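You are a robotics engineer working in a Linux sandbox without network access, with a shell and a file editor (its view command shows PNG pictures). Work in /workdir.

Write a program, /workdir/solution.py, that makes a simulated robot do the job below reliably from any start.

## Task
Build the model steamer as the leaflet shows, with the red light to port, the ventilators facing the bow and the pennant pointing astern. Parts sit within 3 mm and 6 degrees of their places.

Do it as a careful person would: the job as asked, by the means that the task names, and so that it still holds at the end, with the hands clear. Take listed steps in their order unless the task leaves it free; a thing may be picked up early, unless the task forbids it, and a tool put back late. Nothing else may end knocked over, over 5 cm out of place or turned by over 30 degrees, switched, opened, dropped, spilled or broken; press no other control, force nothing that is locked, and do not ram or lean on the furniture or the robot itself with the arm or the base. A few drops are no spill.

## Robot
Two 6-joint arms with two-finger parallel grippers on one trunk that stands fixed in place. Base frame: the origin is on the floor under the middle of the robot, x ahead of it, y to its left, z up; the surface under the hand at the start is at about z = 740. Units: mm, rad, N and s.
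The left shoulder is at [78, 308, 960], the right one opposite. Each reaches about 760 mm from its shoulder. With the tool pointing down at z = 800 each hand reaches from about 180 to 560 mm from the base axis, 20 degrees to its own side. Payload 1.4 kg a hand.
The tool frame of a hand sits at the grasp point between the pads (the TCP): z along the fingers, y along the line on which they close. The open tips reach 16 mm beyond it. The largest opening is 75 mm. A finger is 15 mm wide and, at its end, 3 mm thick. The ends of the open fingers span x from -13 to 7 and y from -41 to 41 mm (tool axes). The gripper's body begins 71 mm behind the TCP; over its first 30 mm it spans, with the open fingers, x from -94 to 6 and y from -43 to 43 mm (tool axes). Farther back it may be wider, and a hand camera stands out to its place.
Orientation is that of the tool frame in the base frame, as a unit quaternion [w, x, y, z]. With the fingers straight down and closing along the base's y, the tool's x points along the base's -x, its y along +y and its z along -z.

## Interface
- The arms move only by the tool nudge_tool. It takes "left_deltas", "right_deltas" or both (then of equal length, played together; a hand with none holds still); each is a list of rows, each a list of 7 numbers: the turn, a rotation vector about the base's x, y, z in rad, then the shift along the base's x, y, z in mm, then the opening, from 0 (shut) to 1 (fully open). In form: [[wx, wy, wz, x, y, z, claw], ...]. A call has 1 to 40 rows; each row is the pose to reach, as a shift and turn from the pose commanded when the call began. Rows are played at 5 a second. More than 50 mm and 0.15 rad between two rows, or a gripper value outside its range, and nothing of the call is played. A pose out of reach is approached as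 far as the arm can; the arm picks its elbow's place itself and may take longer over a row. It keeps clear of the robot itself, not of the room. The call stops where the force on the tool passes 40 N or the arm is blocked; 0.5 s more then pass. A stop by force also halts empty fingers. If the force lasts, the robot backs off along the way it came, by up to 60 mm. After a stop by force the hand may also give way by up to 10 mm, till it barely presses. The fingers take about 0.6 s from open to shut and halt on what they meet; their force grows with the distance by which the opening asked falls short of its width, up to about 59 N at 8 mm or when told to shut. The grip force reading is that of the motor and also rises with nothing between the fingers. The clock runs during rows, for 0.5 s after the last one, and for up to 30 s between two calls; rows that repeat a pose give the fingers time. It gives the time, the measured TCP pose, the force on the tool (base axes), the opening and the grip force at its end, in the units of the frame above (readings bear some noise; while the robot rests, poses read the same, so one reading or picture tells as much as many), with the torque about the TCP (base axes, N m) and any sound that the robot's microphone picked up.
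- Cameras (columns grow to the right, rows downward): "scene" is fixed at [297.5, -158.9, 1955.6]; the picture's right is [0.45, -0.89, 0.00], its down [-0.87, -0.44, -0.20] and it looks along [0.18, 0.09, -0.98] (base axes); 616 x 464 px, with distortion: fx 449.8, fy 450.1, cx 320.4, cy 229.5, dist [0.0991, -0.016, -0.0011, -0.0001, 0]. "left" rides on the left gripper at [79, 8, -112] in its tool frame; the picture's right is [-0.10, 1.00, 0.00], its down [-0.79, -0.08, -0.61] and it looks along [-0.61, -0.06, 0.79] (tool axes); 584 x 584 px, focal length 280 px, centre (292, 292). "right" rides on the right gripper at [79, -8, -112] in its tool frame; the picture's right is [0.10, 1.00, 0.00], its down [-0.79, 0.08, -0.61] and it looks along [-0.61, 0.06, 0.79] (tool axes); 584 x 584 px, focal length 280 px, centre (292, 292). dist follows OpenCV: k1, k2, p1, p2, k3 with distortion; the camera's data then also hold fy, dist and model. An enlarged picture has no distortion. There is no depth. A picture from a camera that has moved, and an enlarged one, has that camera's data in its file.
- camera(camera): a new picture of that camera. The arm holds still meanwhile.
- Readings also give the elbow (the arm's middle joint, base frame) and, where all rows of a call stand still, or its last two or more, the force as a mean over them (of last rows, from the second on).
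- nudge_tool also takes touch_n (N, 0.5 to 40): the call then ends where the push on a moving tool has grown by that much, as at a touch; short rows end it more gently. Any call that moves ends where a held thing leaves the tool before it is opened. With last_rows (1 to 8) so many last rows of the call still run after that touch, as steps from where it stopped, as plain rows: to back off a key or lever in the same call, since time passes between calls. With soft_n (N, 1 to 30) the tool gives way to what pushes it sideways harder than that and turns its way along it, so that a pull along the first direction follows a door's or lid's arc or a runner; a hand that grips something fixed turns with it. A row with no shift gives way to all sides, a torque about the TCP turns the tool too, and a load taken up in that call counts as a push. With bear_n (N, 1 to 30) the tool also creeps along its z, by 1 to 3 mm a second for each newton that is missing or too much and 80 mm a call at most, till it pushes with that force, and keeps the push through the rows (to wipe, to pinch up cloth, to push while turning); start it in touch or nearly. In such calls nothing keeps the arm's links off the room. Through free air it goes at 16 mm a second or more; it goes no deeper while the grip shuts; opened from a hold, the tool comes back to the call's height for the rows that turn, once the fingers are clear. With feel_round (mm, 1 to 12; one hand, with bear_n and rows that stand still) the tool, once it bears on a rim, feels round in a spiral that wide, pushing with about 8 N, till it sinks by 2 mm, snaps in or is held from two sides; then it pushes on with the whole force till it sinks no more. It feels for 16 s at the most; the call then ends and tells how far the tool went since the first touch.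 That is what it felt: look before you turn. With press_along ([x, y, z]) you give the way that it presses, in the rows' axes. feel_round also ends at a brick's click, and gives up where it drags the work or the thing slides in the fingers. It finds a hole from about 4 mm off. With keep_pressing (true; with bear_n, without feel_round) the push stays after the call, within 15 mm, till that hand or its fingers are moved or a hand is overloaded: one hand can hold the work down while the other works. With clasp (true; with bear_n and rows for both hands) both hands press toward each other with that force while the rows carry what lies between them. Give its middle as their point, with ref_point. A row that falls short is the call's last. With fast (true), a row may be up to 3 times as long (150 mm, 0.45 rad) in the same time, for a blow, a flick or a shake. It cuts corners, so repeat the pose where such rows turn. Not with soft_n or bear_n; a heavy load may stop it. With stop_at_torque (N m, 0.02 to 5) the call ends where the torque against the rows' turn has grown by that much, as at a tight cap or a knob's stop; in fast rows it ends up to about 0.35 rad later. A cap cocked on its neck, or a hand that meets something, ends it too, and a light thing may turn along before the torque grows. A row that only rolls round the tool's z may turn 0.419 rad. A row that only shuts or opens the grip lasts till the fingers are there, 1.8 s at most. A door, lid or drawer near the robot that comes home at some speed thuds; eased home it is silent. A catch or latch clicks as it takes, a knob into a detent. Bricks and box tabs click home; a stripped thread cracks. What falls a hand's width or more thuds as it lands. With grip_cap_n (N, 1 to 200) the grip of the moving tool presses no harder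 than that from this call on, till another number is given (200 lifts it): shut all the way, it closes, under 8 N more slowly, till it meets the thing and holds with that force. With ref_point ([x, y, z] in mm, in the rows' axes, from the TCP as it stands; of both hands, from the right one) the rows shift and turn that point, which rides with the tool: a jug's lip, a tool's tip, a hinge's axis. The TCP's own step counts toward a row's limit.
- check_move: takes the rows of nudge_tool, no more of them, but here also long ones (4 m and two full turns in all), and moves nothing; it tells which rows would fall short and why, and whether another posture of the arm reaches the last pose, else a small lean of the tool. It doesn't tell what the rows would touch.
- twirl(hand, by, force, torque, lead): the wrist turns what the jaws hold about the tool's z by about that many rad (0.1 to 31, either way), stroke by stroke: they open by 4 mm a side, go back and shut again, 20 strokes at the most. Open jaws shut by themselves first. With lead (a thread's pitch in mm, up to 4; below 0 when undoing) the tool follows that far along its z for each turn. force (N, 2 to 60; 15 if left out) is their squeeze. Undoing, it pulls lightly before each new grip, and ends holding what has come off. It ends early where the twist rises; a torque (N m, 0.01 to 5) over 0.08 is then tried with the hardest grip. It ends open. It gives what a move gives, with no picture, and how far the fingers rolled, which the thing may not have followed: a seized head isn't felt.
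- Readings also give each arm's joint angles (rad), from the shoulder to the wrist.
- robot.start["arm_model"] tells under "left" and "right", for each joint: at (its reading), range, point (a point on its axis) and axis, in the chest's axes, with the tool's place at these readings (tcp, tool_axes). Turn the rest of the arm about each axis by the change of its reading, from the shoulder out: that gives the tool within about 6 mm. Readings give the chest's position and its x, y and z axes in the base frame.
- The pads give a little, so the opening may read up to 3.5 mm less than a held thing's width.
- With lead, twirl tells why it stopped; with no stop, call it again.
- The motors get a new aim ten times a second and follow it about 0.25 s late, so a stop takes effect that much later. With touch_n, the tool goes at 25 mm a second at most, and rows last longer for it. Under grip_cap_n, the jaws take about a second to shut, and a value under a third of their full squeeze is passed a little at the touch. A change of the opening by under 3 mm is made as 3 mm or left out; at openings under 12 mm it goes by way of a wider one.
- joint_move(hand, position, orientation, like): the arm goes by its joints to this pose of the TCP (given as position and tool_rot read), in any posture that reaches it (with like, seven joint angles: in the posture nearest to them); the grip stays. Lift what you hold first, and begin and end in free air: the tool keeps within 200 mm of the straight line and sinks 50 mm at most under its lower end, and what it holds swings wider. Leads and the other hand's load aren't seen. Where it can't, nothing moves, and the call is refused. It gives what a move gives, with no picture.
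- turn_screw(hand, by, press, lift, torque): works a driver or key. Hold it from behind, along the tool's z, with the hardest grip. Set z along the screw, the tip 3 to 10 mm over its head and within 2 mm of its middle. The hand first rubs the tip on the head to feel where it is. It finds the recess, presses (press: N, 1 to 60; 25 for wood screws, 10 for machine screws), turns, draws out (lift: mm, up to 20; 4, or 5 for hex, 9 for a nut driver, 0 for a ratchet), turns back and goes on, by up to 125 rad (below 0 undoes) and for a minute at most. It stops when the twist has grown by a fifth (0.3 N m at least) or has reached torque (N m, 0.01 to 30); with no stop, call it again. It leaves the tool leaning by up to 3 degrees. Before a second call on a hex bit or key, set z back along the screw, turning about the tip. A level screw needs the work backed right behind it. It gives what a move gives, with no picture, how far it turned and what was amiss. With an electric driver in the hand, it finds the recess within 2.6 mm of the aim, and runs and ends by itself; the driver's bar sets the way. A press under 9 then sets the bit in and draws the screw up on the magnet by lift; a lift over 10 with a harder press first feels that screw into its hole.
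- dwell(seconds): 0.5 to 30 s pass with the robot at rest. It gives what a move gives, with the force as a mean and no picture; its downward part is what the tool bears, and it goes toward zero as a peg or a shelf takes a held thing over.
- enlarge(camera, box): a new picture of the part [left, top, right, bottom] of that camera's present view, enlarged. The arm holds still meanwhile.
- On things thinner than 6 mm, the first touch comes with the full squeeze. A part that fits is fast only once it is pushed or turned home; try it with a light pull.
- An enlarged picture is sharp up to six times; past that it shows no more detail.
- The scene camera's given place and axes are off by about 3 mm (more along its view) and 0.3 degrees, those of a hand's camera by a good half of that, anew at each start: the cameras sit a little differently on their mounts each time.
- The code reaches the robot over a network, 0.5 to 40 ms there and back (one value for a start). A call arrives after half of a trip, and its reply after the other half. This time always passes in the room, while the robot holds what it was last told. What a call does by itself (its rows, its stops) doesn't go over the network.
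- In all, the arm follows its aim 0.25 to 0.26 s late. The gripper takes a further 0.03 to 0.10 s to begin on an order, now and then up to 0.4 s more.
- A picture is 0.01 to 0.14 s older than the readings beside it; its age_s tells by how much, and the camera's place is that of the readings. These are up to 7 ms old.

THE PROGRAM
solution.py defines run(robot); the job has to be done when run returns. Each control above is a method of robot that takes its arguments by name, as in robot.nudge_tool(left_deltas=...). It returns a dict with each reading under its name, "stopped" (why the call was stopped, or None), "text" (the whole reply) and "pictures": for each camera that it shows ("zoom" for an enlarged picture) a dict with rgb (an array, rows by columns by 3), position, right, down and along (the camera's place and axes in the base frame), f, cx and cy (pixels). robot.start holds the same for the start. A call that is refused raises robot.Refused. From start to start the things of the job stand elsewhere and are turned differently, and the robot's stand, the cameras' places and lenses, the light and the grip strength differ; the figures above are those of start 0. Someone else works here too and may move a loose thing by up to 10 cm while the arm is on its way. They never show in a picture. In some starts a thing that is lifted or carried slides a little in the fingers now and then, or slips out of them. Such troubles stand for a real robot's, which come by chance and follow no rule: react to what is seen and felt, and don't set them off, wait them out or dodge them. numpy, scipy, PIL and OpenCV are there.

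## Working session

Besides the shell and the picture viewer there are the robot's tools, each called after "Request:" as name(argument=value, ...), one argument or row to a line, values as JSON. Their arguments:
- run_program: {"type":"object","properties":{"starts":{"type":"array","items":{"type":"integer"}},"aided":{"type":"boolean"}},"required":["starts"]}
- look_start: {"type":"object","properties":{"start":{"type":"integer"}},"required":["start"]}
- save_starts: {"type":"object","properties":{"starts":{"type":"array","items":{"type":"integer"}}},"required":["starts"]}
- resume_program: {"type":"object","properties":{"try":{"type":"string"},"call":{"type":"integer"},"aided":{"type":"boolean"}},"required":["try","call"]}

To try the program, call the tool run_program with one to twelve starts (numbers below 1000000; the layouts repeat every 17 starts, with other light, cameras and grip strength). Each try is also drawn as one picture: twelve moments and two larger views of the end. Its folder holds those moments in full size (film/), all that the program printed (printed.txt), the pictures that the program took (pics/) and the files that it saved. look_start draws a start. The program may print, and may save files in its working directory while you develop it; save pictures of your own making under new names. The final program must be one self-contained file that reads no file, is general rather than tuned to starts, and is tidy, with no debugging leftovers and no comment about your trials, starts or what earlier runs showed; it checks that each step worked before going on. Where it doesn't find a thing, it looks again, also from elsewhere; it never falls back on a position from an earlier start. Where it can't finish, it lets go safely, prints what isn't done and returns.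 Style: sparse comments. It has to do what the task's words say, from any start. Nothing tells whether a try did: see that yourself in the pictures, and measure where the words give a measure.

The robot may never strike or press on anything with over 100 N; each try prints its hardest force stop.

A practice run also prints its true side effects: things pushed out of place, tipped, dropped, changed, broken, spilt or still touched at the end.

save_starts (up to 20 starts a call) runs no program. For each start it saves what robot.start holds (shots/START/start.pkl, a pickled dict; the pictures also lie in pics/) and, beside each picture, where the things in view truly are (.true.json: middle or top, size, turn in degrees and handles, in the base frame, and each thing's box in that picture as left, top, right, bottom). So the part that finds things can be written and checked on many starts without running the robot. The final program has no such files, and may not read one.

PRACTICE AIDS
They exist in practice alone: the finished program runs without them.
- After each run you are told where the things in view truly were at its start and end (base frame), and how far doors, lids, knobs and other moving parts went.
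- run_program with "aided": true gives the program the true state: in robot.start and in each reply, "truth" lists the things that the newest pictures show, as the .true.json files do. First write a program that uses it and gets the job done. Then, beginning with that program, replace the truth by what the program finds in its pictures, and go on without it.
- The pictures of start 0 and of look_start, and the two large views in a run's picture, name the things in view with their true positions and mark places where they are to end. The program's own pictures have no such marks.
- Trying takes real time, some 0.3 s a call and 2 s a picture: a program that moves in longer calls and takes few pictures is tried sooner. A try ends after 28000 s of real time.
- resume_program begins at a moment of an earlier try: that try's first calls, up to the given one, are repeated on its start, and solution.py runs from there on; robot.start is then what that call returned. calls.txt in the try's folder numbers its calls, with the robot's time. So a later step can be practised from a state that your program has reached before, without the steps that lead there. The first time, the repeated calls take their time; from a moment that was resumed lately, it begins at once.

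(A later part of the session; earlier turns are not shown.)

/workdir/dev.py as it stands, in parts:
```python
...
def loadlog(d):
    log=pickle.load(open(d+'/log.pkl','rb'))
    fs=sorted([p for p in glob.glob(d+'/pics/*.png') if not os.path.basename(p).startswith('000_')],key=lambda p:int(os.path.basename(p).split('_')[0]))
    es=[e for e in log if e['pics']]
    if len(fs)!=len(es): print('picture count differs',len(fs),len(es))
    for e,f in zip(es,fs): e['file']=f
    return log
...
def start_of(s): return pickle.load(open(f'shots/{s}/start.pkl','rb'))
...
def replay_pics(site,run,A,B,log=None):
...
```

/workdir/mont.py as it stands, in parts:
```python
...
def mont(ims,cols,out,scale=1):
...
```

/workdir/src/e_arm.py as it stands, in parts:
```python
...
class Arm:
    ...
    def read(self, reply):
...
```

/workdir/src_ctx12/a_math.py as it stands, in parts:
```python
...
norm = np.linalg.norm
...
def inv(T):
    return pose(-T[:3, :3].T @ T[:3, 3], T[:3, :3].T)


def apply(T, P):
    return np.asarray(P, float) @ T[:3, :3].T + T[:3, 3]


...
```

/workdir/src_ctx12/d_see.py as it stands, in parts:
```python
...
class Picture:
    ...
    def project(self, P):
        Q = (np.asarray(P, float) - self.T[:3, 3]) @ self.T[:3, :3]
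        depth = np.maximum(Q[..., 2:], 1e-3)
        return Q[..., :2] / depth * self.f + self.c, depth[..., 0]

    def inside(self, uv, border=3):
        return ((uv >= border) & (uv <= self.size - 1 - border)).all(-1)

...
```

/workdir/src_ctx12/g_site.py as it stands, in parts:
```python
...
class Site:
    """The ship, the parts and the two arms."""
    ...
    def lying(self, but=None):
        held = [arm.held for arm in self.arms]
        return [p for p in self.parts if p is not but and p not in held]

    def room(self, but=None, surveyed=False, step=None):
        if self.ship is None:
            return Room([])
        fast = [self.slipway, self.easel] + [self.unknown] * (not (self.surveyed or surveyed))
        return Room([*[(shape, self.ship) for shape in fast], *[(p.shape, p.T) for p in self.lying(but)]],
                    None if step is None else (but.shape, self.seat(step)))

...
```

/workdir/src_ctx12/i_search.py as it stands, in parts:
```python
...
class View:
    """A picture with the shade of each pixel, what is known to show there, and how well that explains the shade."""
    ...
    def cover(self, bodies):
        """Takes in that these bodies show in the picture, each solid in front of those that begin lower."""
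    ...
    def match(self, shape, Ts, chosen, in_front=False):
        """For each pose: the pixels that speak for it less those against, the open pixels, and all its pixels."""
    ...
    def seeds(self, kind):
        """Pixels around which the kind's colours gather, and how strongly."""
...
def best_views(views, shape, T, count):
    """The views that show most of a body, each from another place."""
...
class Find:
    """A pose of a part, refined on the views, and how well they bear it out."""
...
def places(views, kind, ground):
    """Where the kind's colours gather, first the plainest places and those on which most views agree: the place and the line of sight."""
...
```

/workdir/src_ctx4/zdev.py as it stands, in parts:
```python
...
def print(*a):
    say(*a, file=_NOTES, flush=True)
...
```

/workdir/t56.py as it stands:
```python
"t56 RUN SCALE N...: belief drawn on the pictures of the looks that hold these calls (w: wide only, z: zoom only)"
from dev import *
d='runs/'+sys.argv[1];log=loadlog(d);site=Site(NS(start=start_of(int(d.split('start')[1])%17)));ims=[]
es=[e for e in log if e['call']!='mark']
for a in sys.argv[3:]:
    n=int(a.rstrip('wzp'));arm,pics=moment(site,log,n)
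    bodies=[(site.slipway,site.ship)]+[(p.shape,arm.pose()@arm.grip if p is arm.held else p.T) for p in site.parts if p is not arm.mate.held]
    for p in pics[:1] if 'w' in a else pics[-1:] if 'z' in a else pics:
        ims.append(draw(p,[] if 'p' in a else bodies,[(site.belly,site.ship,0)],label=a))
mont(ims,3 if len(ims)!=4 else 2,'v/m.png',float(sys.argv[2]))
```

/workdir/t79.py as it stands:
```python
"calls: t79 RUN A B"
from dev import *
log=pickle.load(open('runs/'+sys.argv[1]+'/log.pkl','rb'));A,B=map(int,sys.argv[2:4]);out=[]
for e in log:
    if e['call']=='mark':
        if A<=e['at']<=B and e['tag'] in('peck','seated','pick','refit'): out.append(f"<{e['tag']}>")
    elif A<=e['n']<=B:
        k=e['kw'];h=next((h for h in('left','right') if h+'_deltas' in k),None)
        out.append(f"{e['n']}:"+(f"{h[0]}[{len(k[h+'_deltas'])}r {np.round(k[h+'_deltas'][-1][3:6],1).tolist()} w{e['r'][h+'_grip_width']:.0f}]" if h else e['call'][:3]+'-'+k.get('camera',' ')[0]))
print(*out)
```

View /workdir/v/m.png

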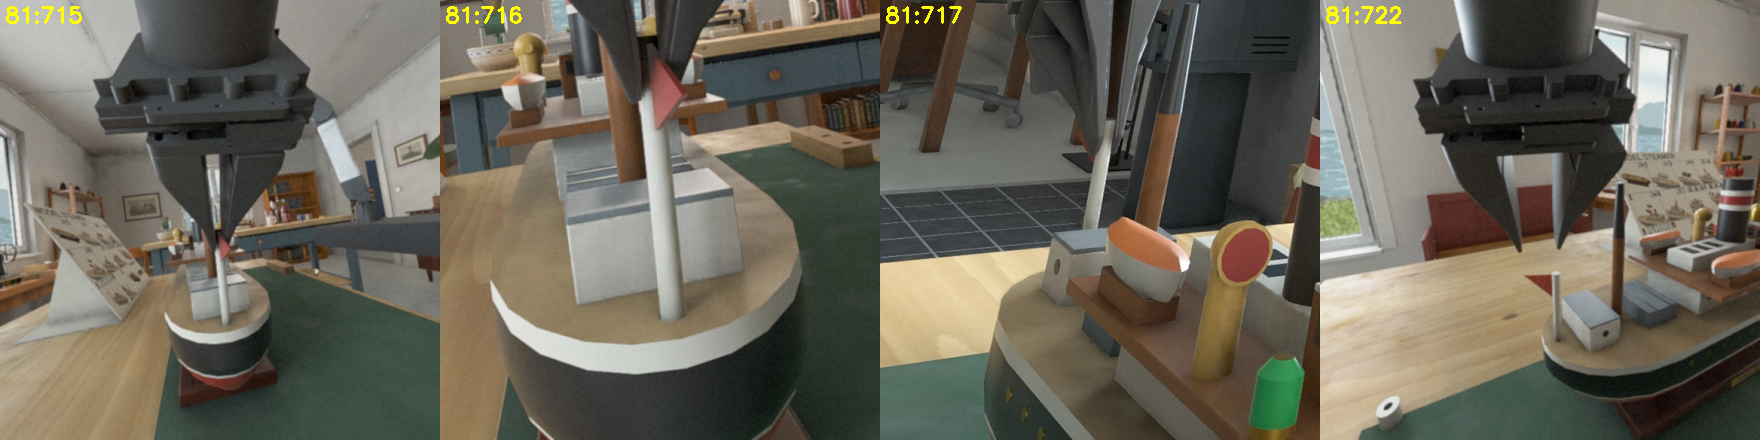

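```bash
cd /workdir; export OMP_NUM_THREADS=1 OPENBLAS_NUM_THREADS=1; cat src/zdev.py; sed -n 288,308p src/e_arm.py; cat src/g_site.py
```

```text
import pickle, time, traceback
np.set_printoptions(suppress=True, precision=2, linewidth=200)
LOG = []; SITE = []; RNG = np.random.default_rng(); CAP = 1500
_NOTES = open('notes.txt', 'w')
def note(*a):
    print(*a, file=_NOTES, flush=True)
def watch(site): SITE.append(site)
def snapshot():
    if not SITE: return None
    s = SITE[0]
    return dict(ship=s.ship, scene=s.scene, surveyed=s.surveyed, parts=[(p.name, p.T.copy(), p.step) for p in s.parts],
                arms=[dict(error=a.error.copy(), cov=a.cov.copy(), q=a.q.copy(), lost=a.lost, width=a.width, mount=a.mount, grip=a.grip, grip_doubt=a.grip_doubt,
                           held=s.parts.index(a.held) if a.held in s.parts else None) for a in s.arms])
class Logged:
    def __init__(s, robot):
        s._r = robot; s.start = robot.start; s.truth = {}; s.t = 0; s.n = 0; s.npic = 0; s.Refused = robot.Refused; s.all = []
        s.see(robot.start)
    def see(s, r):
        if 'truth' in r:
            s.truth = r['truth']
            if s.n < 60: s.all += [t for t in r['truth'] if not any(o['name'] == t['name'] and math.dist(o['centre'], t['centre']) < 8 for o in s.all)]
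        s.t = r.get('t', s.t)
    def __getattr__(s, name):
        def call(**kw):
            snap = snapshot() if name in ('camera', 'enlarge') else None
            r = getattr(s._r, name)(**kw)
            s.see(r); s.n += 1
            if r.get('pictures'): s.npic += 1
            LOG.append(dict(call=name, kw=kw, n=s.n, snap=snap, pics=list(r.get('pictures') or {}), r={k: v for k, v in r.items() if k not in ('pictures', 'text')}))
            if r.get('stopped'): note('   STOP', s.n, name, r['stopped'])
            if s.n > CAP: raise KeyboardInterrupt('too many calls')
            return r
        return call
def mark(tag, **kw):
    LOG.append(dict(call='mark', tag=tag, pics=[], at=SITE[0].robot.n, **kw))
NAMES={'long saloon':'saloon','brass binnacle':'binnacle','red side light':'red light','green side light':'green light','cowl ventilator':'ventilator','lookout barrel':'lamp'}
def true_ship(site):
    fm=[t for t in site.robot.all if t['name']=='foremast']
    return pose((fm[0]['centre'][0]+240,fm[0]['centre'][1]+230,750),rz(-math.pi/2)) if fm else None
def truth(site, part, tag, arm=None, pool=None):
    ts=[t for t in (pool or site.robot.truth or []) if NAMES.get(t['name'],t['name'])==part.name]
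    S=true_ship(site)
    if not ts or S is None: return
    T=inv(site.ship)@(arm.pose()@arm.grip if arm else part.T);mid=apply(T,part.shape.centre)
    t=min(ts,key=lambda t:norm(apply(inv(S),t['centre'])-mid));c=apply(inv(S),t['centre'])
    dy=0 if part.kind.round or t['tilt']>20 else wrap((t['yaw']*DEG+math.pi/2+math.pi*(part.name=='flagstaff')-yaw_of(T))*len(part.kind.same))/len(part.kind.same)/DEG
    mark('truth',name=part.name,what=tag,d=c-mid,dy=dy,tilt=t['tilt'])
    if norm(c-mid)>(4 if tag=='survey' else 2.5) or abs(dy)>(8 if tag=='survey' else 3) or abs(t['tilt']-tilt_of(T)/DEG)>(8 if tag=='survey' else 3):
        note(f'   truth-belief {tag} {part.name}',(c-mid).round(1),f"dyaw {dy:.0f} tilt {t['tilt']}/{tilt_of(T)/DEG:.0f} at",c.round())
def survey_truth(site):
    if site.robot.n<70:
        for p in site.parts: truth(site,p,'survey',pool=site.robot.all)
def describe(site,m):
    G=m.grasp;a=m.arm;T0=m.start.T@G;T1=m.goal.T@G
    return f"{m.part.name} {a.hand[0]} w{m.width:.0f} t{180-tilt_of(T0)/DEG:.0f}>{180-tilt_of(T1)/DEG:.0f} ln{math.asin(T1[2,1])/DEG:.0f} e{a.solve(T0)[2]/DEG:.0f}/{a.solve(T1)[2]/DEG:.0f} fr{m.start.free:.0f}/{m.goal.free:.0f} c{m.cost:.0f}"+('' if m.goal.station.step is not None else f' ->{apply(inv(site.ship),m.goal.T[:3,3]).round()}t{tilt_of(m.goal.T)/DEG:.0f}')
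_run = run
def run(robot):
    robot = Logged(robot); t0 = time.process_time()
    try:
        (globals().get('main') or _run)(robot)
    except BaseException:
        print(traceback.format_exc()[-700:]); note(traceback.format_exc())
    print('calls', robot.n, 'pics', robot.npic, 't', robot.t, 'cpu', round(time.process_time() - t0), 'MB', __import__('resource').getrusage(0).ru_maxrss // 1024)
    pickle.dump(LOG, open('log.pkl', 'wb'))
            dq = min(options, key=lambda option: option[0])[1]
            dq *= min(1, 3 * DEG / np.abs(dq).max())
            dq[0] += (self.lost + math.copysign(BACKLASH, dq[0])) * bool(dq[0])
            self.follow([self.q + dq], 8.0)

    def picture(self, data):
        if self.resting:  # it creeps meanwhile
            self.q = self.angles(self.q, 0.5, camera_pose(data) @ inv(self.mount))
        return self.mount_picture(Picture(data))

    def mount_picture(self, pic):
        pic.T = self.camera()
        mate = inv(pic.T) @ self.mate.pose()
        pic.hand = [*self.gripper.bodies(inv(self.eye()), self.width, 1.2),
                    *self.gripper.bodies(mate, self.mate.width, 1.8)[:2], (self.gripper.body, mate, 4.0)]
        return pic

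    def shoot(self):
        return self.picture(self.robot.camera(camera=self.hand)['pictures'][self.hand])

    def enlarge(self, centre, half):


# ---------------------------------------------------------------- what stands on the table, and moving among it


class Part:
    def __init__(self, name, kind, T):
        self.name, self.kind, self.shape, self.T = name, kind, kind.shape, T
        self.step, self.refusals, self.changes, self.witness = None, 0, 0, []

    def middle(self):
        return apply(self.T, self.shape.centre)


class Site:
    """The ship, the parts and the two arms."""

    def __init__(self, robot):
        self.robot, self.hand, self.kinds, self.likes = robot, Hand(), make_kinds(), colour_likes()
        self.slipway, self.belly, self.easel = Shape(slipway(), 1.2), Shape(belly(), 8), Shape(easel(), 20)
        self.unknown = Shape([(box(-600, 600, -300, 300, 0, 85), 'dark'), (box(200, 380, -270, -210, 0, 160), 'dark')], 50)
        self.ship_parts, self.deck_fittings = Shape(trim(), 8), Shape(slipway()[1:-3] + slipway()[-1:], 8)
        self.arms = [Arm(robot, hand, self.hand) for hand in ('left', 'right')]
        self.arms[0].mate, self.arms[1].mate = self.arms[::-1]
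        self.ship, self.parts, self.former, self.surveyed = None, [], [], False
        self.overviews = [self.overview(robot.start['pictures']['scene'])]
        self.scene, self.surveys, self.mislaid, self.struck, self.pinches = None, 0, [], {}, {}
        self.failed, self.stopovers = {name: [] for name in self.kinds}, dict.fromkeys(self.kinds, 0)
        watch(self)  #D

    def overview(self, data):
        """A picture of the fixed camera that knows where the arms hide the table."""
        pic = Picture(data)
        pic.hand = [(shape, inv(pic.T) @ T, margin) for arm in self.arms for shape, T, margin in arm.links(arm.q)]
        return pic

    def grasps(self, part):
        """The ways to pinch a part; those like ones that have failed cost more."""
        if part.name not in self.pinches:
            self.pinches[part.name] = find_grasps(part.kind, self.hand)
        rough = rough_grasps(part.kind, self.hand, part.T) if part.T[2, 2] < 0.98 and part in self.lying() else []
        grasps = Grasps(self.pinches[part.name] + rough)
        for T in self.failed[part.name]:
            unlike = norm(grasps.T[:, None, :3, :3] - part.kind.same[:, :3, :3] @ T[:3, :3], axis=(2, 3)).min(1)
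            grasps.cost += 3 * np.exp(-(unlike / 0.3) ** 2)
        return grasps

    def carrier(self, step):
        """The shape and the pose of what a step's part sits on."""
        name = LEAFLET[step][1]
        if name is None:
            return self.slipway, self.ship
        return next(((p.shape, p.T) for p in self.parts if p.name == name and p.step is not None), None)

    def seat(self, step):
        _, _, offset, turn, _ = LEAFLET[step]
        return self.carrier(step)[1] @ pose(offset, rz(turn * DEG))

    def sockets(self, name):
        """The pegs and holes that take a part: their poses, their depths and whose they are."""
        family = next((names for names in (RACK_HOLES, ('red light', 'green light')) if name in names), [name])
        taken = [part.step for part in self.parts]
        found = [(self.seat(k), row[4], row[0]) for k, row in enumerate(LEAFLET) if row[0] in family and self.carrier(k) and k not in taken]
        found += [(self.ship @ pose(hole), 20, owner) for owner, hole in RACK_HOLES.items() if owner in family]
        return [(T, lead, owner) for T, lead, owner in found if owner != 'flagstaff' or name == owner]

    def strike_off(self, part):
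        """Gives up a part's place; it has to be looked for."""
        self.parts = [p for p in self.parts if p is not part]
        self.mislaid.append((part.name, part.middle()))
        self.struck.setdefault(part.name, []).append(part.middle())

    def fixtures(self):
        return [(self.slipway, self.ship), *[(p.shape, p.T) for p in self.parts if p.step is not None]]

    def lying(self, but=None):
        held = [arm.held for arm in self.arms]
        return [p for p in self.parts if p is not but and p not in held]

    def room(self, but=None, surveyed=False, step=None):
        if self.ship is None:
            return Room([])
        fast = [self.slipway, self.easel] + [self.unknown] * (not (self.surveyed or surveyed))
        return Room([*[(shape, self.ship) for shape in fast], *[(p.shape, p.T) for p in self.lying(but)]],
                    None if step is None else (but.shape, self.seat(step)))

    def blockers(self, but=(), fixtures=True):
        """All that may hide something from a camera."""
        bodies = [(p.shape, p.T, 0.5) for p in self.lying() if p not in but and (fixtures or p.step is None)]
        bodies += [(self.belly, self.ship, 0.0)] + [(self.slipway, self.ship, -0.3)] * fixtures
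        return bodies + [(arm.held.shape, arm.pose() @ arm.grip, 1.0) for arm in self.arms if arm.held and arm.held not in but]

    def carried(self, arm, width):
        points = self.hand.points(width)
        if arm.held:
            points = np.vstack([points, apply(arm.grip, thinned(arm.held.shape.edge, 6.0))])
        return points

    def way(self, arm, goal, room, points):
        """The shortest way to joint angles that keeps the points clear of everything, and how much room it lacks."""
        def margins(qs):
            Ts = np.array([arm.pose(q) for q in qs])
            return Ts, np.c_[room.clearance(Ts, points), self.hand.from_trunk(Ts) / 4, room.above(arm.limb(qs)) / 4]

        def lack(qs):
            Ts, have = margins(qs)
            gone = norm(Ts[:, None, :3, 3] - ends[:, :3, 3], axis=2)
            return (np.minimum((19, 0, 0), (at_ends - (1.6, 1, 1) + 0.2 * gone[..., None]).min(1)) - have).max(1)
        nodes = np.array([arm.q, goal])
        ends, at_ends = margins(nodes)
        rng = np.random.default_rng(0)
        eased = [shifted(T @ pose((0, 0, -back)), UP * rise) for T in ends for back in (0, 35, 80) for rise in (0, 35, 80, 150)]
        folds = np.array([(0, -7, 0, 0, 0, 0), (0, -18, 0, 0, 0, 0), (0, -24, 20, 0, 0, 0), (0, -40, 25, 0, 0, 0)]) * DEG
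        strays = nodes[0] + rng.random((30, 1)) * (goal - arm.q) + rng.normal((0, -25, 0, 0, 0, 0), 18, (30, 6)) * DEG
        more = np.vstack([arm.solve(np.array(eased)), (nodes[:, None] + folds).reshape(-1, 6), strays])
        more = more[(leeway(more) > 0) & (norm(more[:, None] - nodes, axis=2).min(1) > DEG)]
        nodes = np.vstack([nodes, more[lack(more) < 8]])
        costs, lacks = norm(nodes[:, None] - nodes, axis=2) + 0.05, {}
        while True:
            before, path = dijkstra(costs, False, 1, True)[1], [0]
            while path[-1] != 1:
                path.append(before[path[-1]])
            legs = [(min(leg), max(leg)) for leg in zip(path, path[1:])]
            if all(leg in lacks for leg in legs):
                return nodes[path[1:]], max(lacks[leg] for leg in legs)
            for i, j in set(legs) - set(lacks):
                lacks[i, j] = short = max(0, lack(np.array(arm.rows(nodes[[i, j]], 12.0))).max()) if len(lacks) < 400 else 99
                costs[i, j] = costs[j, i] = costs[i, j] + 0.1 * short + 0.03 * short ** 2

    def travel(self, arm, goal, room, opening=None):
        if np.isnan(goal).any():
            raise Trouble('out of reach')
        if not arm.in_step or np.abs(arm.q - arm.aim).max() > 3 * DEG:
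            arm.jump(np.clip(arm.q, LOWEST, HIGHEST))
        via, lack = self.way(arm, goal, room, self.carried(arm, max(opening or 0, arm.width)))
        note('  travel lack', round(lack, 1), len(via)) if lack > 2 else 0  #D
        if lack > 14:
            raise Trouble('no free way')
        arm.follow(via, opening=opening)

    def park(self, arm, angles=ASIDE):
        if np.abs(arm.q - arm.posture(angles)).max() > 5 * DEG:
            self.travel(arm, arm.posture(angles), self.room(), None if arm.held else OPEN)

    def viewpoint(self, arm, target, distance, room, tilt=15, turn=0):
        """Joint angles that show the target from about that far, with the tool tilted and turned about so."""
        radial = math.atan2(*(target - arm.foot[:3, 3])[1::-1])
        sight = unit(np.array([-0.2, 0, 1]))
        options = np.array(list(itertools.product((0.7, 0.85, 1, 1.2, 1.4), range(-30, 61, 10), range(-80, 81, 20))))
        Ts = np.array([tool(target, radial + b * DEG, a * DEG) @ pose(-arm.mount[:3, 3] - sight * distance * k)
                       for k, a, b in options])
        qs = arm.solve(Ts)
        cost = 6 * np.abs(options[:, 0] - 1) + np.abs(options[:, 1] - tilt) / 15 + np.abs(options[:, 2] - turn) / 30
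        good = np.flatnonzero((leeway(qs) > 3) & (np.hypot(*(Ts[:, :2, 3] - arm.foot[:2, 3]).T) > 150) & (Ts[:, 0, 3] > 190))
        good = good[room.clearance(Ts[good], self.carried(arm, OPEN)) > 19]
        if not len(good):
            raise Trouble('no place to look from')
        return qs[good[cost[good].argmin()]]
```

```bash
cd /workdir; export OMP_NUM_THREADS=1 OPENBLAS_NUM_THREADS=1; cat > t98.py <<'E'
"calls that ended with the elbow nearly straight, and how far the hand strayed from the order"
import pickle,numpy as np,sys,glob
np.set_printoptions(suppress=True,precision=1,linewidth=200)
for d in sys.argv[1:]:
    log=pickle.load(open(d+'/log.pkl','rb'));last={}
    for e in log:
        if e['call']!='nudge_tool' and e['call']!='joint_move': continue
        h=e['kw'].get('hand') or next(h for h in('left','right') if h+'_deltas' in e['kw']);r=e['r'];p=np.array(r[h+'_position']);el=np.degrees(r[h+'_joint angles'][3])
        if e['call']=='nudge_tool' and h in last and el<40:
            print(d[-7:],e['n'],h[0],f'el {last[h][1]:.0f}>{el:.0f}','stray',(p-last[h][0]-e['kw'][h+'_deltas'][-1][3:6]),'F',r[h+'_ft_force'],'STOP' if r['stopped'] else '')
        last[h]=(p,el)
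E
python3 t98.py runs/024_* runs/023_* runs/019_* 2>&1 | awk '{print}' | head -70; python3 -c "
import pickle
s=pickle.load(open('shots/0/start.pkl','rb'))
print([ (j['at'],j['range']) for j in s['arm_model']['left']['joints']] if 'joints' in s['arm_model']['left'] else s['arm_model']['left'])"
```

```text
start74 416 r el 51>39 stray [-1.3 -0.9 -1.1] F [-5.8, 0.8, 0.0] 
start74 417 r el 39>39 stray [ 0.1 -0.1  0. ] F [-4.4, 0.8, 0.5] 
start74 418 r el 39>38 stray [-1.3  1.1 -4.4] F [0.6, 0.8, 1.1] 
start75 803 l el 49>37 stray [ 0.1  0.8 -0.8] F [-3.1, -0.4, -1.2] 
start75 827 r el 52>39 stray [0.3 0.1 0.8] F [0.0, -0.1, -2.2] 
start79 36 r el 94>35 stray [-0.5  0.3  2.1] F [-6.3, 0.3, -3.5] 
start79 739 l el 88>36 stray [ 1.1 -1.2 -1.8] F [0.5, -0.4, -1.0] 
start79 757 r el 89>32 stray [-0.7  0.5  1.8] F [-6.0, -2.7, -4.4] 
start81 703 l el 42>38 stray [1.7 0.9 7.6] F [-12.5, -0.5, -2.0] 
start81 707 l el 38>36 stray [ 1.8 -1.2  2.5] F [-9.2, -0.2, -2.9] 
start81 708 l el 36>35 stray [-0.3 -1.1  1.1] F [-13.0, -1.2, -2.1] 
start81 709 l el 35>35 stray [-1.4  1.7 -5.5] F [-7.8, -0.1, -2.0] 
start81 710 l el 35>35 stray [1.3 0.3 3.1] F [1.4, -1.0, 1.3] 
start81 711 l el 35>36 stray [ 1.8 -2.7 -4.8] F [-7.4, -1.4, -3.0] 
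start81 712 l el 36>39 stray [-1.4  0.6 11.7] F [-11.9, -1.0, -2.0] 
start81 713 l el 39>37 stray [ 1.3 -0.8  0.1] F [-12.2, -0.8, -1.2] 
start81 714 l el 37>39 stray [-0.6  1.  -0.1] F [-12.6, -0.3, -1.8] 
start81 718 l el 39>40 stray [-2.5  0.4 -9.8] F [2.7, 0.9, 1.4] 
start81 719 l el 40>28 stray [ 36.2  -1.  -33.3] F [1.5, 0.0, -2.7] STOP
start82 496 l el 41>38 stray [-0.7  0.1  1.3] F [1.6, -1.9, -0.5] 
start82 497 l el 38>36 stray [-0.  -0.  -0.1] F [-2.7, 0.9, 0.1] 
start82 498 l el 36>37 stray [ 0.   1.2 -3.3] F [2.4, -2.7, 0.0] 
start82 499 l el 37>37 stray [-1.8 -0.3 -1.4] F [-2.5, 2.9, 1.0] 
start82 775 l el 41>37 stray [-1.   1.  -3.3] F [-12.4, -4.8, 0.4] 
start82 776 l el 37>36 stray [ 1.9 -1.3  2.2] F [-10.3, -4.2, 1.0] 
start82 777 l el 36>37 stray [-2.4  0.1 -2.2] F [-11.3, -4.5, 1.5] 
start82 778 l el 37>36 stray [5.8 1.8 6.9] F [5.4, 2.0, 0.3] 
start82 779 l el 36>37 stray [-3.  -1.7 -4.3] F [-0.5, 0.5, 1.5] 
start82 780 l el 37>37 stray [0.7 0.9 1.1] F [1.5, 0.2, 0.0] 
start82 781 l el 37>37 stray [ 0.  -0.2 -0.2] F [1.2, 0.5, 0.8] 
start82 782 l el 37>34 stray [-1.4 -0.4 -2.9] F [-6.5, -2.6, -0.1] 
start51 18 l el 94>36 stray [-0.2 -0.3  1.8] F [-11.1, 0.5, -5.8] 
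start56 336 r el 111>26 stray [1.9 0.4 2.6] F [9.2, 4.2, -0.3] 
start56 340 r el 26>31 stray [-0.  -0.3  6.3] F [-3.7, -2.6, -0.2] 
start56 344 r el 31>30 stray [-2.9 -1.5 -9.8] F [-3.0, -1.7, -1.0] 
start56 345 r el 30>30 stray [ 1.2 -0.2 -4.2] F [5.9, 3.5, 0.6] 
start56 346 r el 30>30 stray [-0.3  1.6  6.9] F [-10.8, -5.3, -2.0] 
start56 347 r el 30>33 stray [2.2 0.3 1.9] F [-8.3, -4.7, -2.0] 
start56 351 r el 33>31 stray [-1.1  0.1  0.7] F [-2.4, -0.7, 0.7] 
start56 470 l el 96>38 stray [ 1.   0.  10.5] F [-8.3, 1.0, -0.6] 
start56 483 l el 40>39 stray [ 2.3 -1.2  6.3] F [9.0, -1.1, 3.2] 
start56 484 l el 39>39 stray [ -4.3  -0.4 -13.2] F [5.2, -0.8, -0.4] 
start56 485 l el 39>40 stray [1.1 0.4 2.3] F [0.0, 0.2, -0.9] 
start56 486 l el 40>40 stray [0.2 0.5 0.1] F [-2.8, 0.2, -0.5] 
start56 487 l el 40>39 stray [ 0.3 -1.2  4.4] F [6.4, -0.1, 0.1] 
start56 488 l el 39>39 stray [ 3.2 -1.1  6.4] F [4.1, 0.0, 2.6] 
start56 489 l el 39>40 stray [ -4.    1.9 -14.9] F [-3.0, 0.4, -0.6] 
start56 490 l el 40>39 stray [1.2 0.7 7.4] F [-13.5, 2.6, -1.9] 
start56 491 l el 39>39 stray [ 0.7 -0.5  1.9] F [8.2, -0.7, 1.0] 
start56 492 l el 39>39 stray [-0.6 -0.3 -1.7] F [1.3, -0.5, -1.5] 
start56 493 l el 39>38 stray [ 2.9 -0.3  7.3] F [10.7, -1.3, 4.7] 
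start56 507 l el 41>30 stray [-0.1 -0.1  2.6] F [10.7, 0.0, 0.9] 
start60 480 l el 41>39 stray [ 1.6 -0.4  3.9] F [-5.6, 4.3, 1.8] 
start60 485 l el 41>38 stray [-0.3  0.9 -2. ] F [2.5, -1.6, -0.9] 
start61 781 l el 91>39 stray [ 1.1 -0.8  2.1] F [0.8, -0.8, 0.7] 
start61 853 l el 53>37 stray [ 0.  -1.1  7.5] F [-4.8, -3.0, -0.1] 
start67 37 r el 87>34 stray [0.8 2.5 2.4] F [-6.6, 1.8, -4.3] 
start67 1370 r el 89>39 stray [ 0.2 -0.7 -0.7] F [3.4, 0.7, 0.4] 
start37 397 l el 89>31 stray [-0.6  0.9  6. ] F [5.8, 1.1, 1.1] 
start37 426 r el 61>39 stray [ 2.5 -0.9 -3.8] F [2.5, -1.0, -0.1] 
start37 587 l el 41>39 stray [-0.8 -0.7 -4.4] F [1.4, -3.7, 0.1] 
start37 588 l el 39>39 stray [-0.4  1.1 -1.8] F [3.7, -8.6, 0.4] 
start37 589 l el 39>38 stray [ 0.3 -0.7  3.6] F [5.0, -8.5, -0.7] 
start37 590 l el 38>39 stray [-1.1  2.  -3.1] F [-2.5, 7.1, -1.0] 
start37 591 l el 39>39 stray [ 1.1 -1.5  2.6] F [2.4, -7.1, 1.3] 
start37 592 l el 39>35 stray [-0.8  2.3 -5.8] F [-2.9, 7.3, -0.5] 
start37 875 l el 48>32 stray [ 1.  -0.7 -0.2] F [3.0, -0.4, 0.0] 
start38 717 l el 106>38 stray [ 1.4  0.1 -0.7] F [7.0, -3.6, 3.9] 
start41 521 l el 47>38 stray [-2.7 -1.  -6.7] F [6.6, -1.0, 0.9] 
start41 525 l el 38>39 stray [ 0.5 -0.4  2.4] F [3.4, 0.4, -0.4] 
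{'at': [-0.39497, 0.11188, 0.0, 1.5886, 1.45334, 1.57708, -0.39113], 'range': [[-2.58309, 3.01942], [-1.53589, 2.05949], [0.0, 0.0], [0.03491, 3.05433], [-1.53589, 1.53589], [0.03491, 3.10669], [-2.05949, 2.05949]], 'point': [[60.0, 300.0, -40.9], [78.5, 307.7, 0.0], [78.5, 307.7, 0.0], [105.7, 319.0, 262.4], [337.1, 415.5, 290.2], [372.7, 430.3, 215.7], [335.7, 415.2, 180.9]], 'axis': [[0.0, 0.0, -1.0], [-0.3848, 0.923, 0.0], [0.0, 0.0, 0.0], [-0.3848, 0.923, 0.0], [-0.3848, 0.923, 0.0], [0.9229, 0.3847, -0.0123], [0.0138, -0.0011, 0.9999]], 'slides': [False, False, False, False, False, False, False], 'tcp': [289.9, 415.2, 50.5], 'tool_axes': [[-0.9999, -0.0037, 0.0138], [-0.0037, 1.0, 0.0012], [-0.0138, 0.0011, -0.9999]]}
```

```bash
cd /workdir; export OMP_NUM_THREADS=1 OPENBLAS_NUM_THREADS=1; python3 t79.py 024_start75 773 835; python3 t56.py 024_start75 0.62 775w 776z 786w 787z 815w 816z 833w 834z; ls runs/024_start75 | head -20
```

```text
773:l[2r [-4.7, -0.2, 1.8] w75] 774:r[13r [-0.2, -26.2, -12.9] w36] 775:cam-r 776:enl-r <refit> 777:l[21r [-256.0, 135.4, -10.5] w75] 778:l[2r [4.4, 3.5, -1.9] w75] 779:r[12r [-56.6, -17.8, 34.2] w75] 780:cam-r 781:enl-r 782:enl-r 783:l[21r [256.2, -138.7, 10.4] w75] 784:l[2r [-4.7, -0.2, 1.8] w75] 785:r[8r [66.5, 131.8, -16.6] w35] 786:cam-r 787:enl-r <refit> 788:l[21r [-256.0, 135.4, -10.4] w75] 789:l[2r [4.4, 3.5, -1.9] w75] 790:r[5r [-60.7, -10.5, 16.5] w75] 791:cam-r 792:enl-r 793:enl-r 794:r[19r [-306.4, -439.5, 15.1] w75] 795:l[21r [431.2, -409.4, -118.9] w75] 796:cam-l 797:enl-l 798:enl-l 799:l[7r [38.3, -8.0, -30.7] w75] 800:cam-l 801:enl-l 802:enl-l 803:l[7r [9.9, 27.6, -0.1] w75] 804:cam-l 805:enl-l 806:enl-l 807:l[22r [-479.3, 389.8, 149.7] w75] 808:r[31r [380.8, 582.7, -117.9] w75] 809:cam-r 810:enl-r 811:enl-r 812:l[21r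 [256.3, -138.7, 10.4] w75] 813:l[2r [-4.7, -0.2, 1.8] w75] 814:r[10r [-54.4, -42.4, 27.5] w35] 815:cam-r 816:enl-r <refit> 817:l[21r [-256.1, 135.3, -10.4] w75] 818:l[2r [4.4, 3.5, -1.9] w75] 819:r[7r [-54.0, -35.5, 77.7] w75] 820:cam-r 821:enl-r 822:enl-r 823:r[7r [25.2, 37.3, -37.1] w75] 824:cam-r 825:enl-r 826:enl-r 827:r[14r [30.4, -51.8, -1.1] w75] 828:cam-r 829:enl-r 830:enl-r 831:r[14r [-76.2, -351.3, 63.4] w75] 832:l[21r [467.8, -314.5, -241.8] w36] 833:cam-l 834:enl-l <refit> 835:l[12r [16.3, 4.3, -16.0] w36]
calls.txt
film
film.png
log.pkl
notes.txt
pics
printed.txt
solution.py
```

View /workdir/v/m.png

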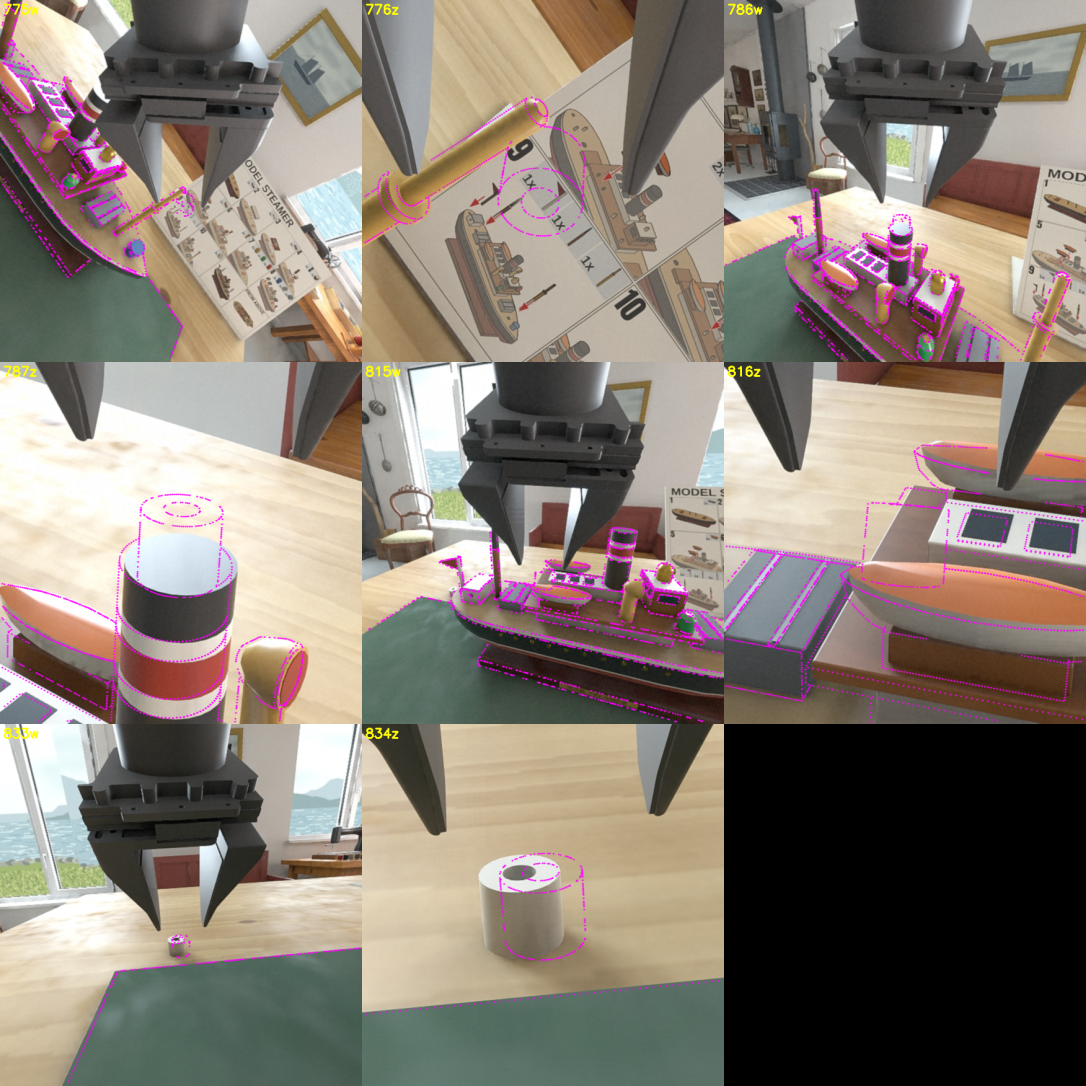

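```bash
cd /workdir; export OMP_NUM_THREADS=1 OPENBLAS_NUM_THREADS=1; cat t73.py; sed -n 1,22p src/b_shape.py; cat > t99.py <<'E'
"crops round a place in the survey pictures, with the detector's verdict there: t99 RUN A B NAME CALL"
from dev import *
run,A,B,name,call=sys.argv[1],int(sys.argv[2]),int(sys.argv[3]),sys.argv[4],int(sys.argv[5])
site=Site(NS(start=start_of(0)));log=loadlog('runs/'+run)
T=next(T for n,T,s in next(e for e in log if e.get('n')==call)['snap']['parts'] if n==name);print(apply(inv(next(e for e in log if e.get('n')==call)['snap']['ship']),T[:3,3]))
pics=replay_pics(site,run,A,B,log);views=[View(site,p) for p in pics];ims=[];kind=site.kinds[name]
site.parts=[p for p in site.parts if p.name!=name]
for v in views: v.cover([(p.shape,p.T) for p in site.lying()])
for v in views:
    uv,d=v.pic.project(apply(T,kind.shape.centre))
    if v.pic.inside(uv):
        r=int(v.pic.f*30/d);im=cv2.getRectSubPix(v.pic.rgb[...,::-1].copy(),(2*r,2*r),tuple(map(float,uv)));im=cv2.resize(im,(200,200))
        s=[x for x,u in v.seeds(kind) if norm(u-uv)<r/2]
        cv2.putText(im,f'{v.pic.n} {max(s,default=0):.2f}',(3,15),0,.5,(0,0,255),2);ims.append(im)
mont(ims,6,'v/m.png',1)
f=Find(site,views,name,T);print(f.sure,f.colour,f.support,f.shown,f.score,[v.pic.n for v in best_views(views,kind.shape,T,3)])
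g=site.room(surveyed=True);print([i for i,(p,r) in enumerate(places(views,kind,g)) if norm((p-T[:3,3])[:2])<20])
E
grep -n "camera" runs/024_start75/calls.txt | head -14 | tr '\n' ' '; python3 t99.py 024_start75 1 52 lamp 842
```

```text
"detector on logged surveys: t73 RUN:A:B ..."
from dev import *
site=Site(NS(start=start_of(4)));TR=pickle.load(open('truth.pkl','rb'))
for a in sys.argv[1:]:
    run,A,B=a.split(':');log=loadlog('runs/'+run);A,B=int(A),int(B)
    pics=replay_pics(site,run,A,B,log);t=time.time();site.surveys=1 if A<5 else 2
    site.parts=[p for p in site.parts if p.step is not None];views=[View(site,p) for p in pics];t1=time.time()
    doubt=discover(site,views,missing(site));print('==',a,len(views),'missing',missing(site),f'{t1-t:.0f}+{time.time()-t1:.0f}s',[(f.name,apply(f.T,site.kinds[f.name].shape.centre).round(),round(f.colour,2),round(f.support,2),round(f.shown,2)) for f in doubt[:3]])
    tr={}
    for e in log:
        if e['call']!='mark' and A<=e['n']<=B:
            for x in e['r'].get('truth') or []: tr[x['name'],tuple(np.round(np.array(x['centre'])/10))]=x
    fm=[t for t in TR[int(run.split('start')[1])%17] if t['name']=='foremast'][0]['centre'];fix=site.ship@inv(pose((fm[0]+240,fm[1]+230,750),rz(-math.pi/2)))
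    tr=[dict(x,centre=apply(fix,x['centre'])) for x in tr.values()]
    for p in site.parts:
        if p.step is not None: continue
        f=p.find;c=[x for x in tr if NAMES.get(x['name'],x['name'])==p.name];msg=f'{p.middle().round()} tilt {tilt_of(p.T)/DEG:.0f}'
        if c:
            x=min(c,key=lambda x:norm(x['centre']-p.middle()));d=p.middle()-x['centre'];n=len(p.kind.same);dy=0 if p.kind.round or x['tilt']>20 else wrap((yaw_of(p.T)-x['yaw']*DEG+math.pi*(p.name=='flagstaff'))*n)/n/DEG
            msg+=f'/{x["tilt"]} {d} yaw {dy:.0f}'+(' <<<<' if norm(d)>5 or abs(dy)>8 or abs(tilt_of(p.T)/DEG-x['tilt'])>8 else '')
        if '<<' in msg or f.colour+f.support<1.05 or f.support<.52 or p.T[2,3]>800 or p.name=='flagstaff' and A>5: print(f'  {p.name:12s} col {f.colour:.2f} sup {f.support:.2f} sh {f.shown:.2f}',msg)

# ---------------------------------------------------------------- shapes made of convex solids


def box(x0, x1, y0, y1, z0, z1):
    return np.array(list(itertools.product((x0, x1), (y0, y1), (z0, z1))), float)


def block(lx, ly, z0, z1, x=0.0, y=0.0):
    return box(x - lx / 2, x + lx / 2, y - ly / 2, y + ly / 2, z0, z1)


def lathe(profile, x=0.0, y=0.0, n=32):
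    a = np.arange(n) * 2 * math.pi / n
    return np.array([(x + r * math.cos(t), y + r * math.sin(t), z) for r, z in profile for t in a])


def rod(r, z0, z1, x=0.0, y=0.0, n=32):
    return lathe([(r, z0), (r, z1)], x, y, n)


def mirrored(rows):
5:5 11.1 s camera 11:11 18.6 s camera 16:16 21.9 s camera 20:20 24.3 s camera 24:24 27.5 s camera 29:29 37.1 s camera 34:34 40.5 s camera 38:38 43.0 s camera 42:42 46.2 s camera 48:48 86.3 s camera 54:54 95.6 s camera 57:57 100.4 s camera 59:59 100.6 s camera 62:62 103.0 s camera [-325.23  100.41    6.13]
fingers left 0.84 [-0.17 -0.45 -0.21]
fingers right 0.82 [ 0.25  1.09 -1.29]
False 0.05087593326680401 0.7847663081115478 1 734.0797595485466 [26, 13, 21]
[0, 1, 3, 4, 5, 7, 8, 9, 66]
```

View /workdir/v/m.png

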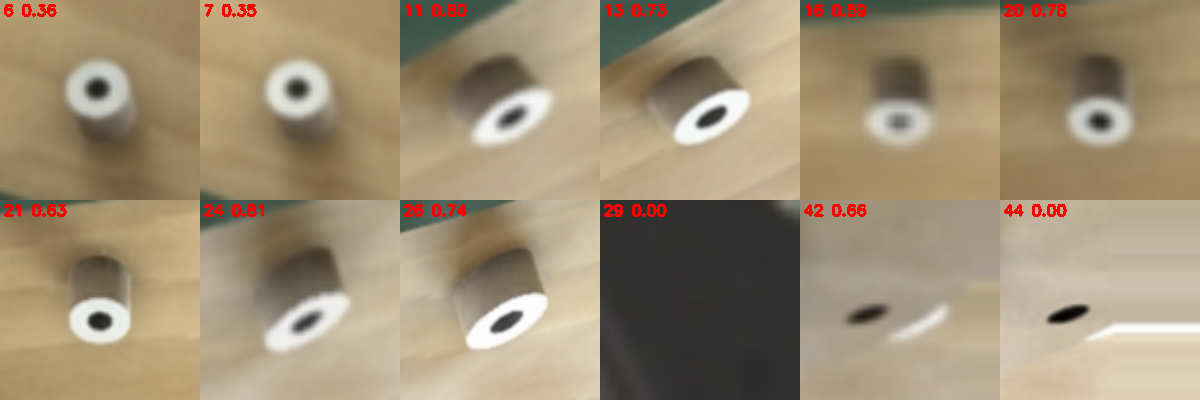

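```bash
cd /workdir; grep -n -A22 "^COLOURS" src/*.py | cut -c1-200
```

```text
src/b_shape.py:27:COLOURS = {
src/b_shape.py-28-    'white': ((0.03, -0.09, 5.1), (0.07, 0.08, 0.45)), 'grey': ((-0.07, 0.01, 4.55), (0.06, 0.06, 0.35)),
src/b_shape.py-29-    'dark': ((0.02, -0.1, 3.7), (0.11, 0.15, 0.55)), 'blue': ((-0.45, 0.37, 4.2), (0.2, 0.13, 0.55)),
src/b_shape.py-30-    'brass': ((0.13, -0.92, 3.9), (0.16, 0.27, 0.7)), 'brown': ((0.38, -0.33, 4.24), (0.08, 0.08, 0.3)),
src/b_shape.py-31-    'green': ((-0.65, -0.68, 4.1), (0.35, 0.18, 0.5)), 'orange': ((0.55, -0.5, 4.6), (0.11, 0.14, 0.3)),
src/b_shape.py-32-    'red': ((1.05, -0.36, 3.9), (0.33, 0.2, 0.5)), 'teak': ((0.42, -0.54, 3.8), (0.12, 0.14, 0.4)),
src/b_shape.py-33-    'yellow': ((0.24, -0.66, 4.6), (0.08, 0.14, 0.45)), 'wood': ((0.15, -0.31, 4.95), (0.06, 0.08, 0.3)),
src/b_shape.py-34-    'shade': ((0.2, -0.39, 4.55), (0.06, 0.07, 0.3)), 'glare': ((0.06, -0.19, 5.42), (0.05, 0.06, 0.13)),
src/b_shape.py-35-    'mat': ((-0.26, -0.17, 4.0), (0.07, 0.06, 0.4)),
src/b_shape.py-36-}
src/b_shape.py-37-
src/b_shape.py-38-
src/b_shape.py-39-class Shape:
src/b_shape.py-40-    """Convex solids (points, colour), with samples along their edges and on their faces."""
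src/b_shape.py-41-
src/b_shape.py-42-    def __init__(self, solids, step=1.0):
src/b_shape.py-43-        self.solids = [np.asarray(points, float) for points, _ in solids]
src/b_shape.py-44-        self.colours = np.array([list(COLOURS).index(colour) for _, colour in solids])
src/b_shape.py-45-        self.points = np.vstack(self.solids)
src/b_shape.py-46-        self.low, self.high = self.points.min(0), self.points.max(0)
src/b_shape.py-47-        self.centre = (self.low + self.high) / 2
src/b_shape.py-48-        self.radius = norm(self.points - self.centre, axis=1).max()
src/b_shape.py-49-        hulls = [ConvexHull(points) for points in self.solids]
```

```bash
cd /workdir; export OMP_NUM_THREADS=1 OPENBLAS_NUM_THREADS=1; python3 - <<'E'
import re,glob,collections,numpy as np
np.set_printoptions(suppress=True,precision=2,linewidth=200)
S=collections.defaultdict(list)
for f in sorted(glob.glob('runs/02[34]*/notes.txt')+glob.glob('runs/019*/notes.txt')):
    L=open(f).read().split('\n')
    for i,l in enumerate(L):
        m=re.match(r'  seated (.*) sup (\S+) n (\d+) v(\d) \[(.*)\]',l)
        if m and L[i-1].startswith('  seated') and 'NOT' not in L[i+1] and 'INSPECT' not in L[i+1]:
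            o=np.array(m[5].split(),float)
            S[m[1]].append((float(m[2]),int(m[3]),np.hypot(*o[:2]),abs(o[2]),np.linalg.norm(o[3:]),int(m[4])))
for k,v in S.items():
    v=np.array(v);print(f'{k:12s}',len(v),'sup',np.sort(v[:,0])[:4],'n',np.sort(v[:,1])[:2],'tilt',np.sort(v[:,2])[-2:],'yaw',np.sort(v[:,3])[-3:],'mm',np.sort(v[:,4])[-2:],'v1',(v[:,5]<2).sum())
E
python3 t79.py 024_start82 822 862
```

```text
lifeboat     28 sup [0.62 0.63 0.64 0.66] n [214. 217.] tilt [0.61 0.64] yaw [0.6 0.6 0.8] mm [0.57 0.89] v1 0
hatch cover  31 sup [0.7  0.74 0.74 0.75] n [390. 400.] tilt [1.   1.08] yaw [0.4 0.8 1.2] mm [0.83 0.97] v1 0
stern cabin  16 sup [0.74 0.74 0.75 0.76] n [345. 365.] tilt [0.61 0.63] yaw [0.8 0.8 0.9] mm [0.81 0.84] v1 0
mainmast     16 sup [0.72 0.76 0.77 0.77] n [325. 326.] tilt [0.22 0.22] yaw [2.1 2.4 3.9] mm [0.58 0.59] v1 0
ventilator   29 sup [0.64 0.65 0.67 0.68] n [273. 277.] tilt [0.58 0.61] yaw [2.4 2.9 3.1] mm [0.85 0.87] v1 0
red light    14 sup [0.75 0.77 0.81 0.81] n [113. 114.] tilt [0.45 0.58] yaw [1.4 1.7 1.7] mm [0.55 0.62] v1 0
green light  15 sup [0.78 0.83 0.83 0.83] n [314. 316.] tilt [0.63 0.73] yaw [0.5 0.7 0.7] mm [0.51 0.58] v1 0
binnacle     16 sup [0.63 0.64 0.64 0.68] n [172. 178.] tilt [0.57 0.82] yaw [1.5 1.8 4.9] mm [0.54 0.64] v1 0
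capstan      16 sup [0.82 0.85 0.85 0.85] n [170. 179.] tilt [0.22 0.3 ] yaw [0.9 1.2 1.4] mm [0.37 0.64] v1 0
lamp         15 sup [0.45 0.47 0.48 0.51] n [216. 229.] tilt [1.58 1.61] yaw [3.1 3.4 3.6] mm [1.17 1.41] v1 0
flagstaff    13 sup [0.26 0.35 0.71 0.77] n [312. 358.] tilt [1.32 1.4 ] yaw [2.9 3.6 4.1] mm [1.05 1.05] v1 0
funnel       14 sup [0.79 0.82 0.82 0.83] n [432. 436.] tilt [0.32 0.4 ] yaw [1.2 1.3 1.3] mm [0.4  0.55] v1 0
822:enl-l <seated> 823:r[15r [-118.0, -237.2, 67.9] w75] 824:l[15r [84.5, -355.6, -42.9] w75] 825:cam-l 826:enl-l 827:cam-r 828:enl-r <seated> 829:enl-l 830:enl-r <seated> 831:enl-l 832:enl-r <seated> 833:enl-l 834:enl-r <seated> 835:enl-l 836:enl-r <seated> 837:enl-l 838:enl-r <seated> 839:l[15r [-84.5, 355.6, 42.9] w75] 840:r[15r [104.5, 311.5, -29.0] w75] 841:cam-r 842:enl-r 843:cam-l 844:enl-l <seated> 845:enl-r 846:enl-l <seated> 847:enl-r 848:enl-l <seated> 849:enl-r 850:enl-l <seated> 851:enl-r 852:enl-l <seated> 853:enl-r 854:enl-l <seated> 855:enl-r 856:enl-l <seated> 857:enl-r 858:enl-l <seated> 859:enl-r 860:enl-l <seated> 861:r[15r [-104.5, -311.5, 28.9] w75] 862:l[18r [173.2, -362.8, -121.0] w29]
```

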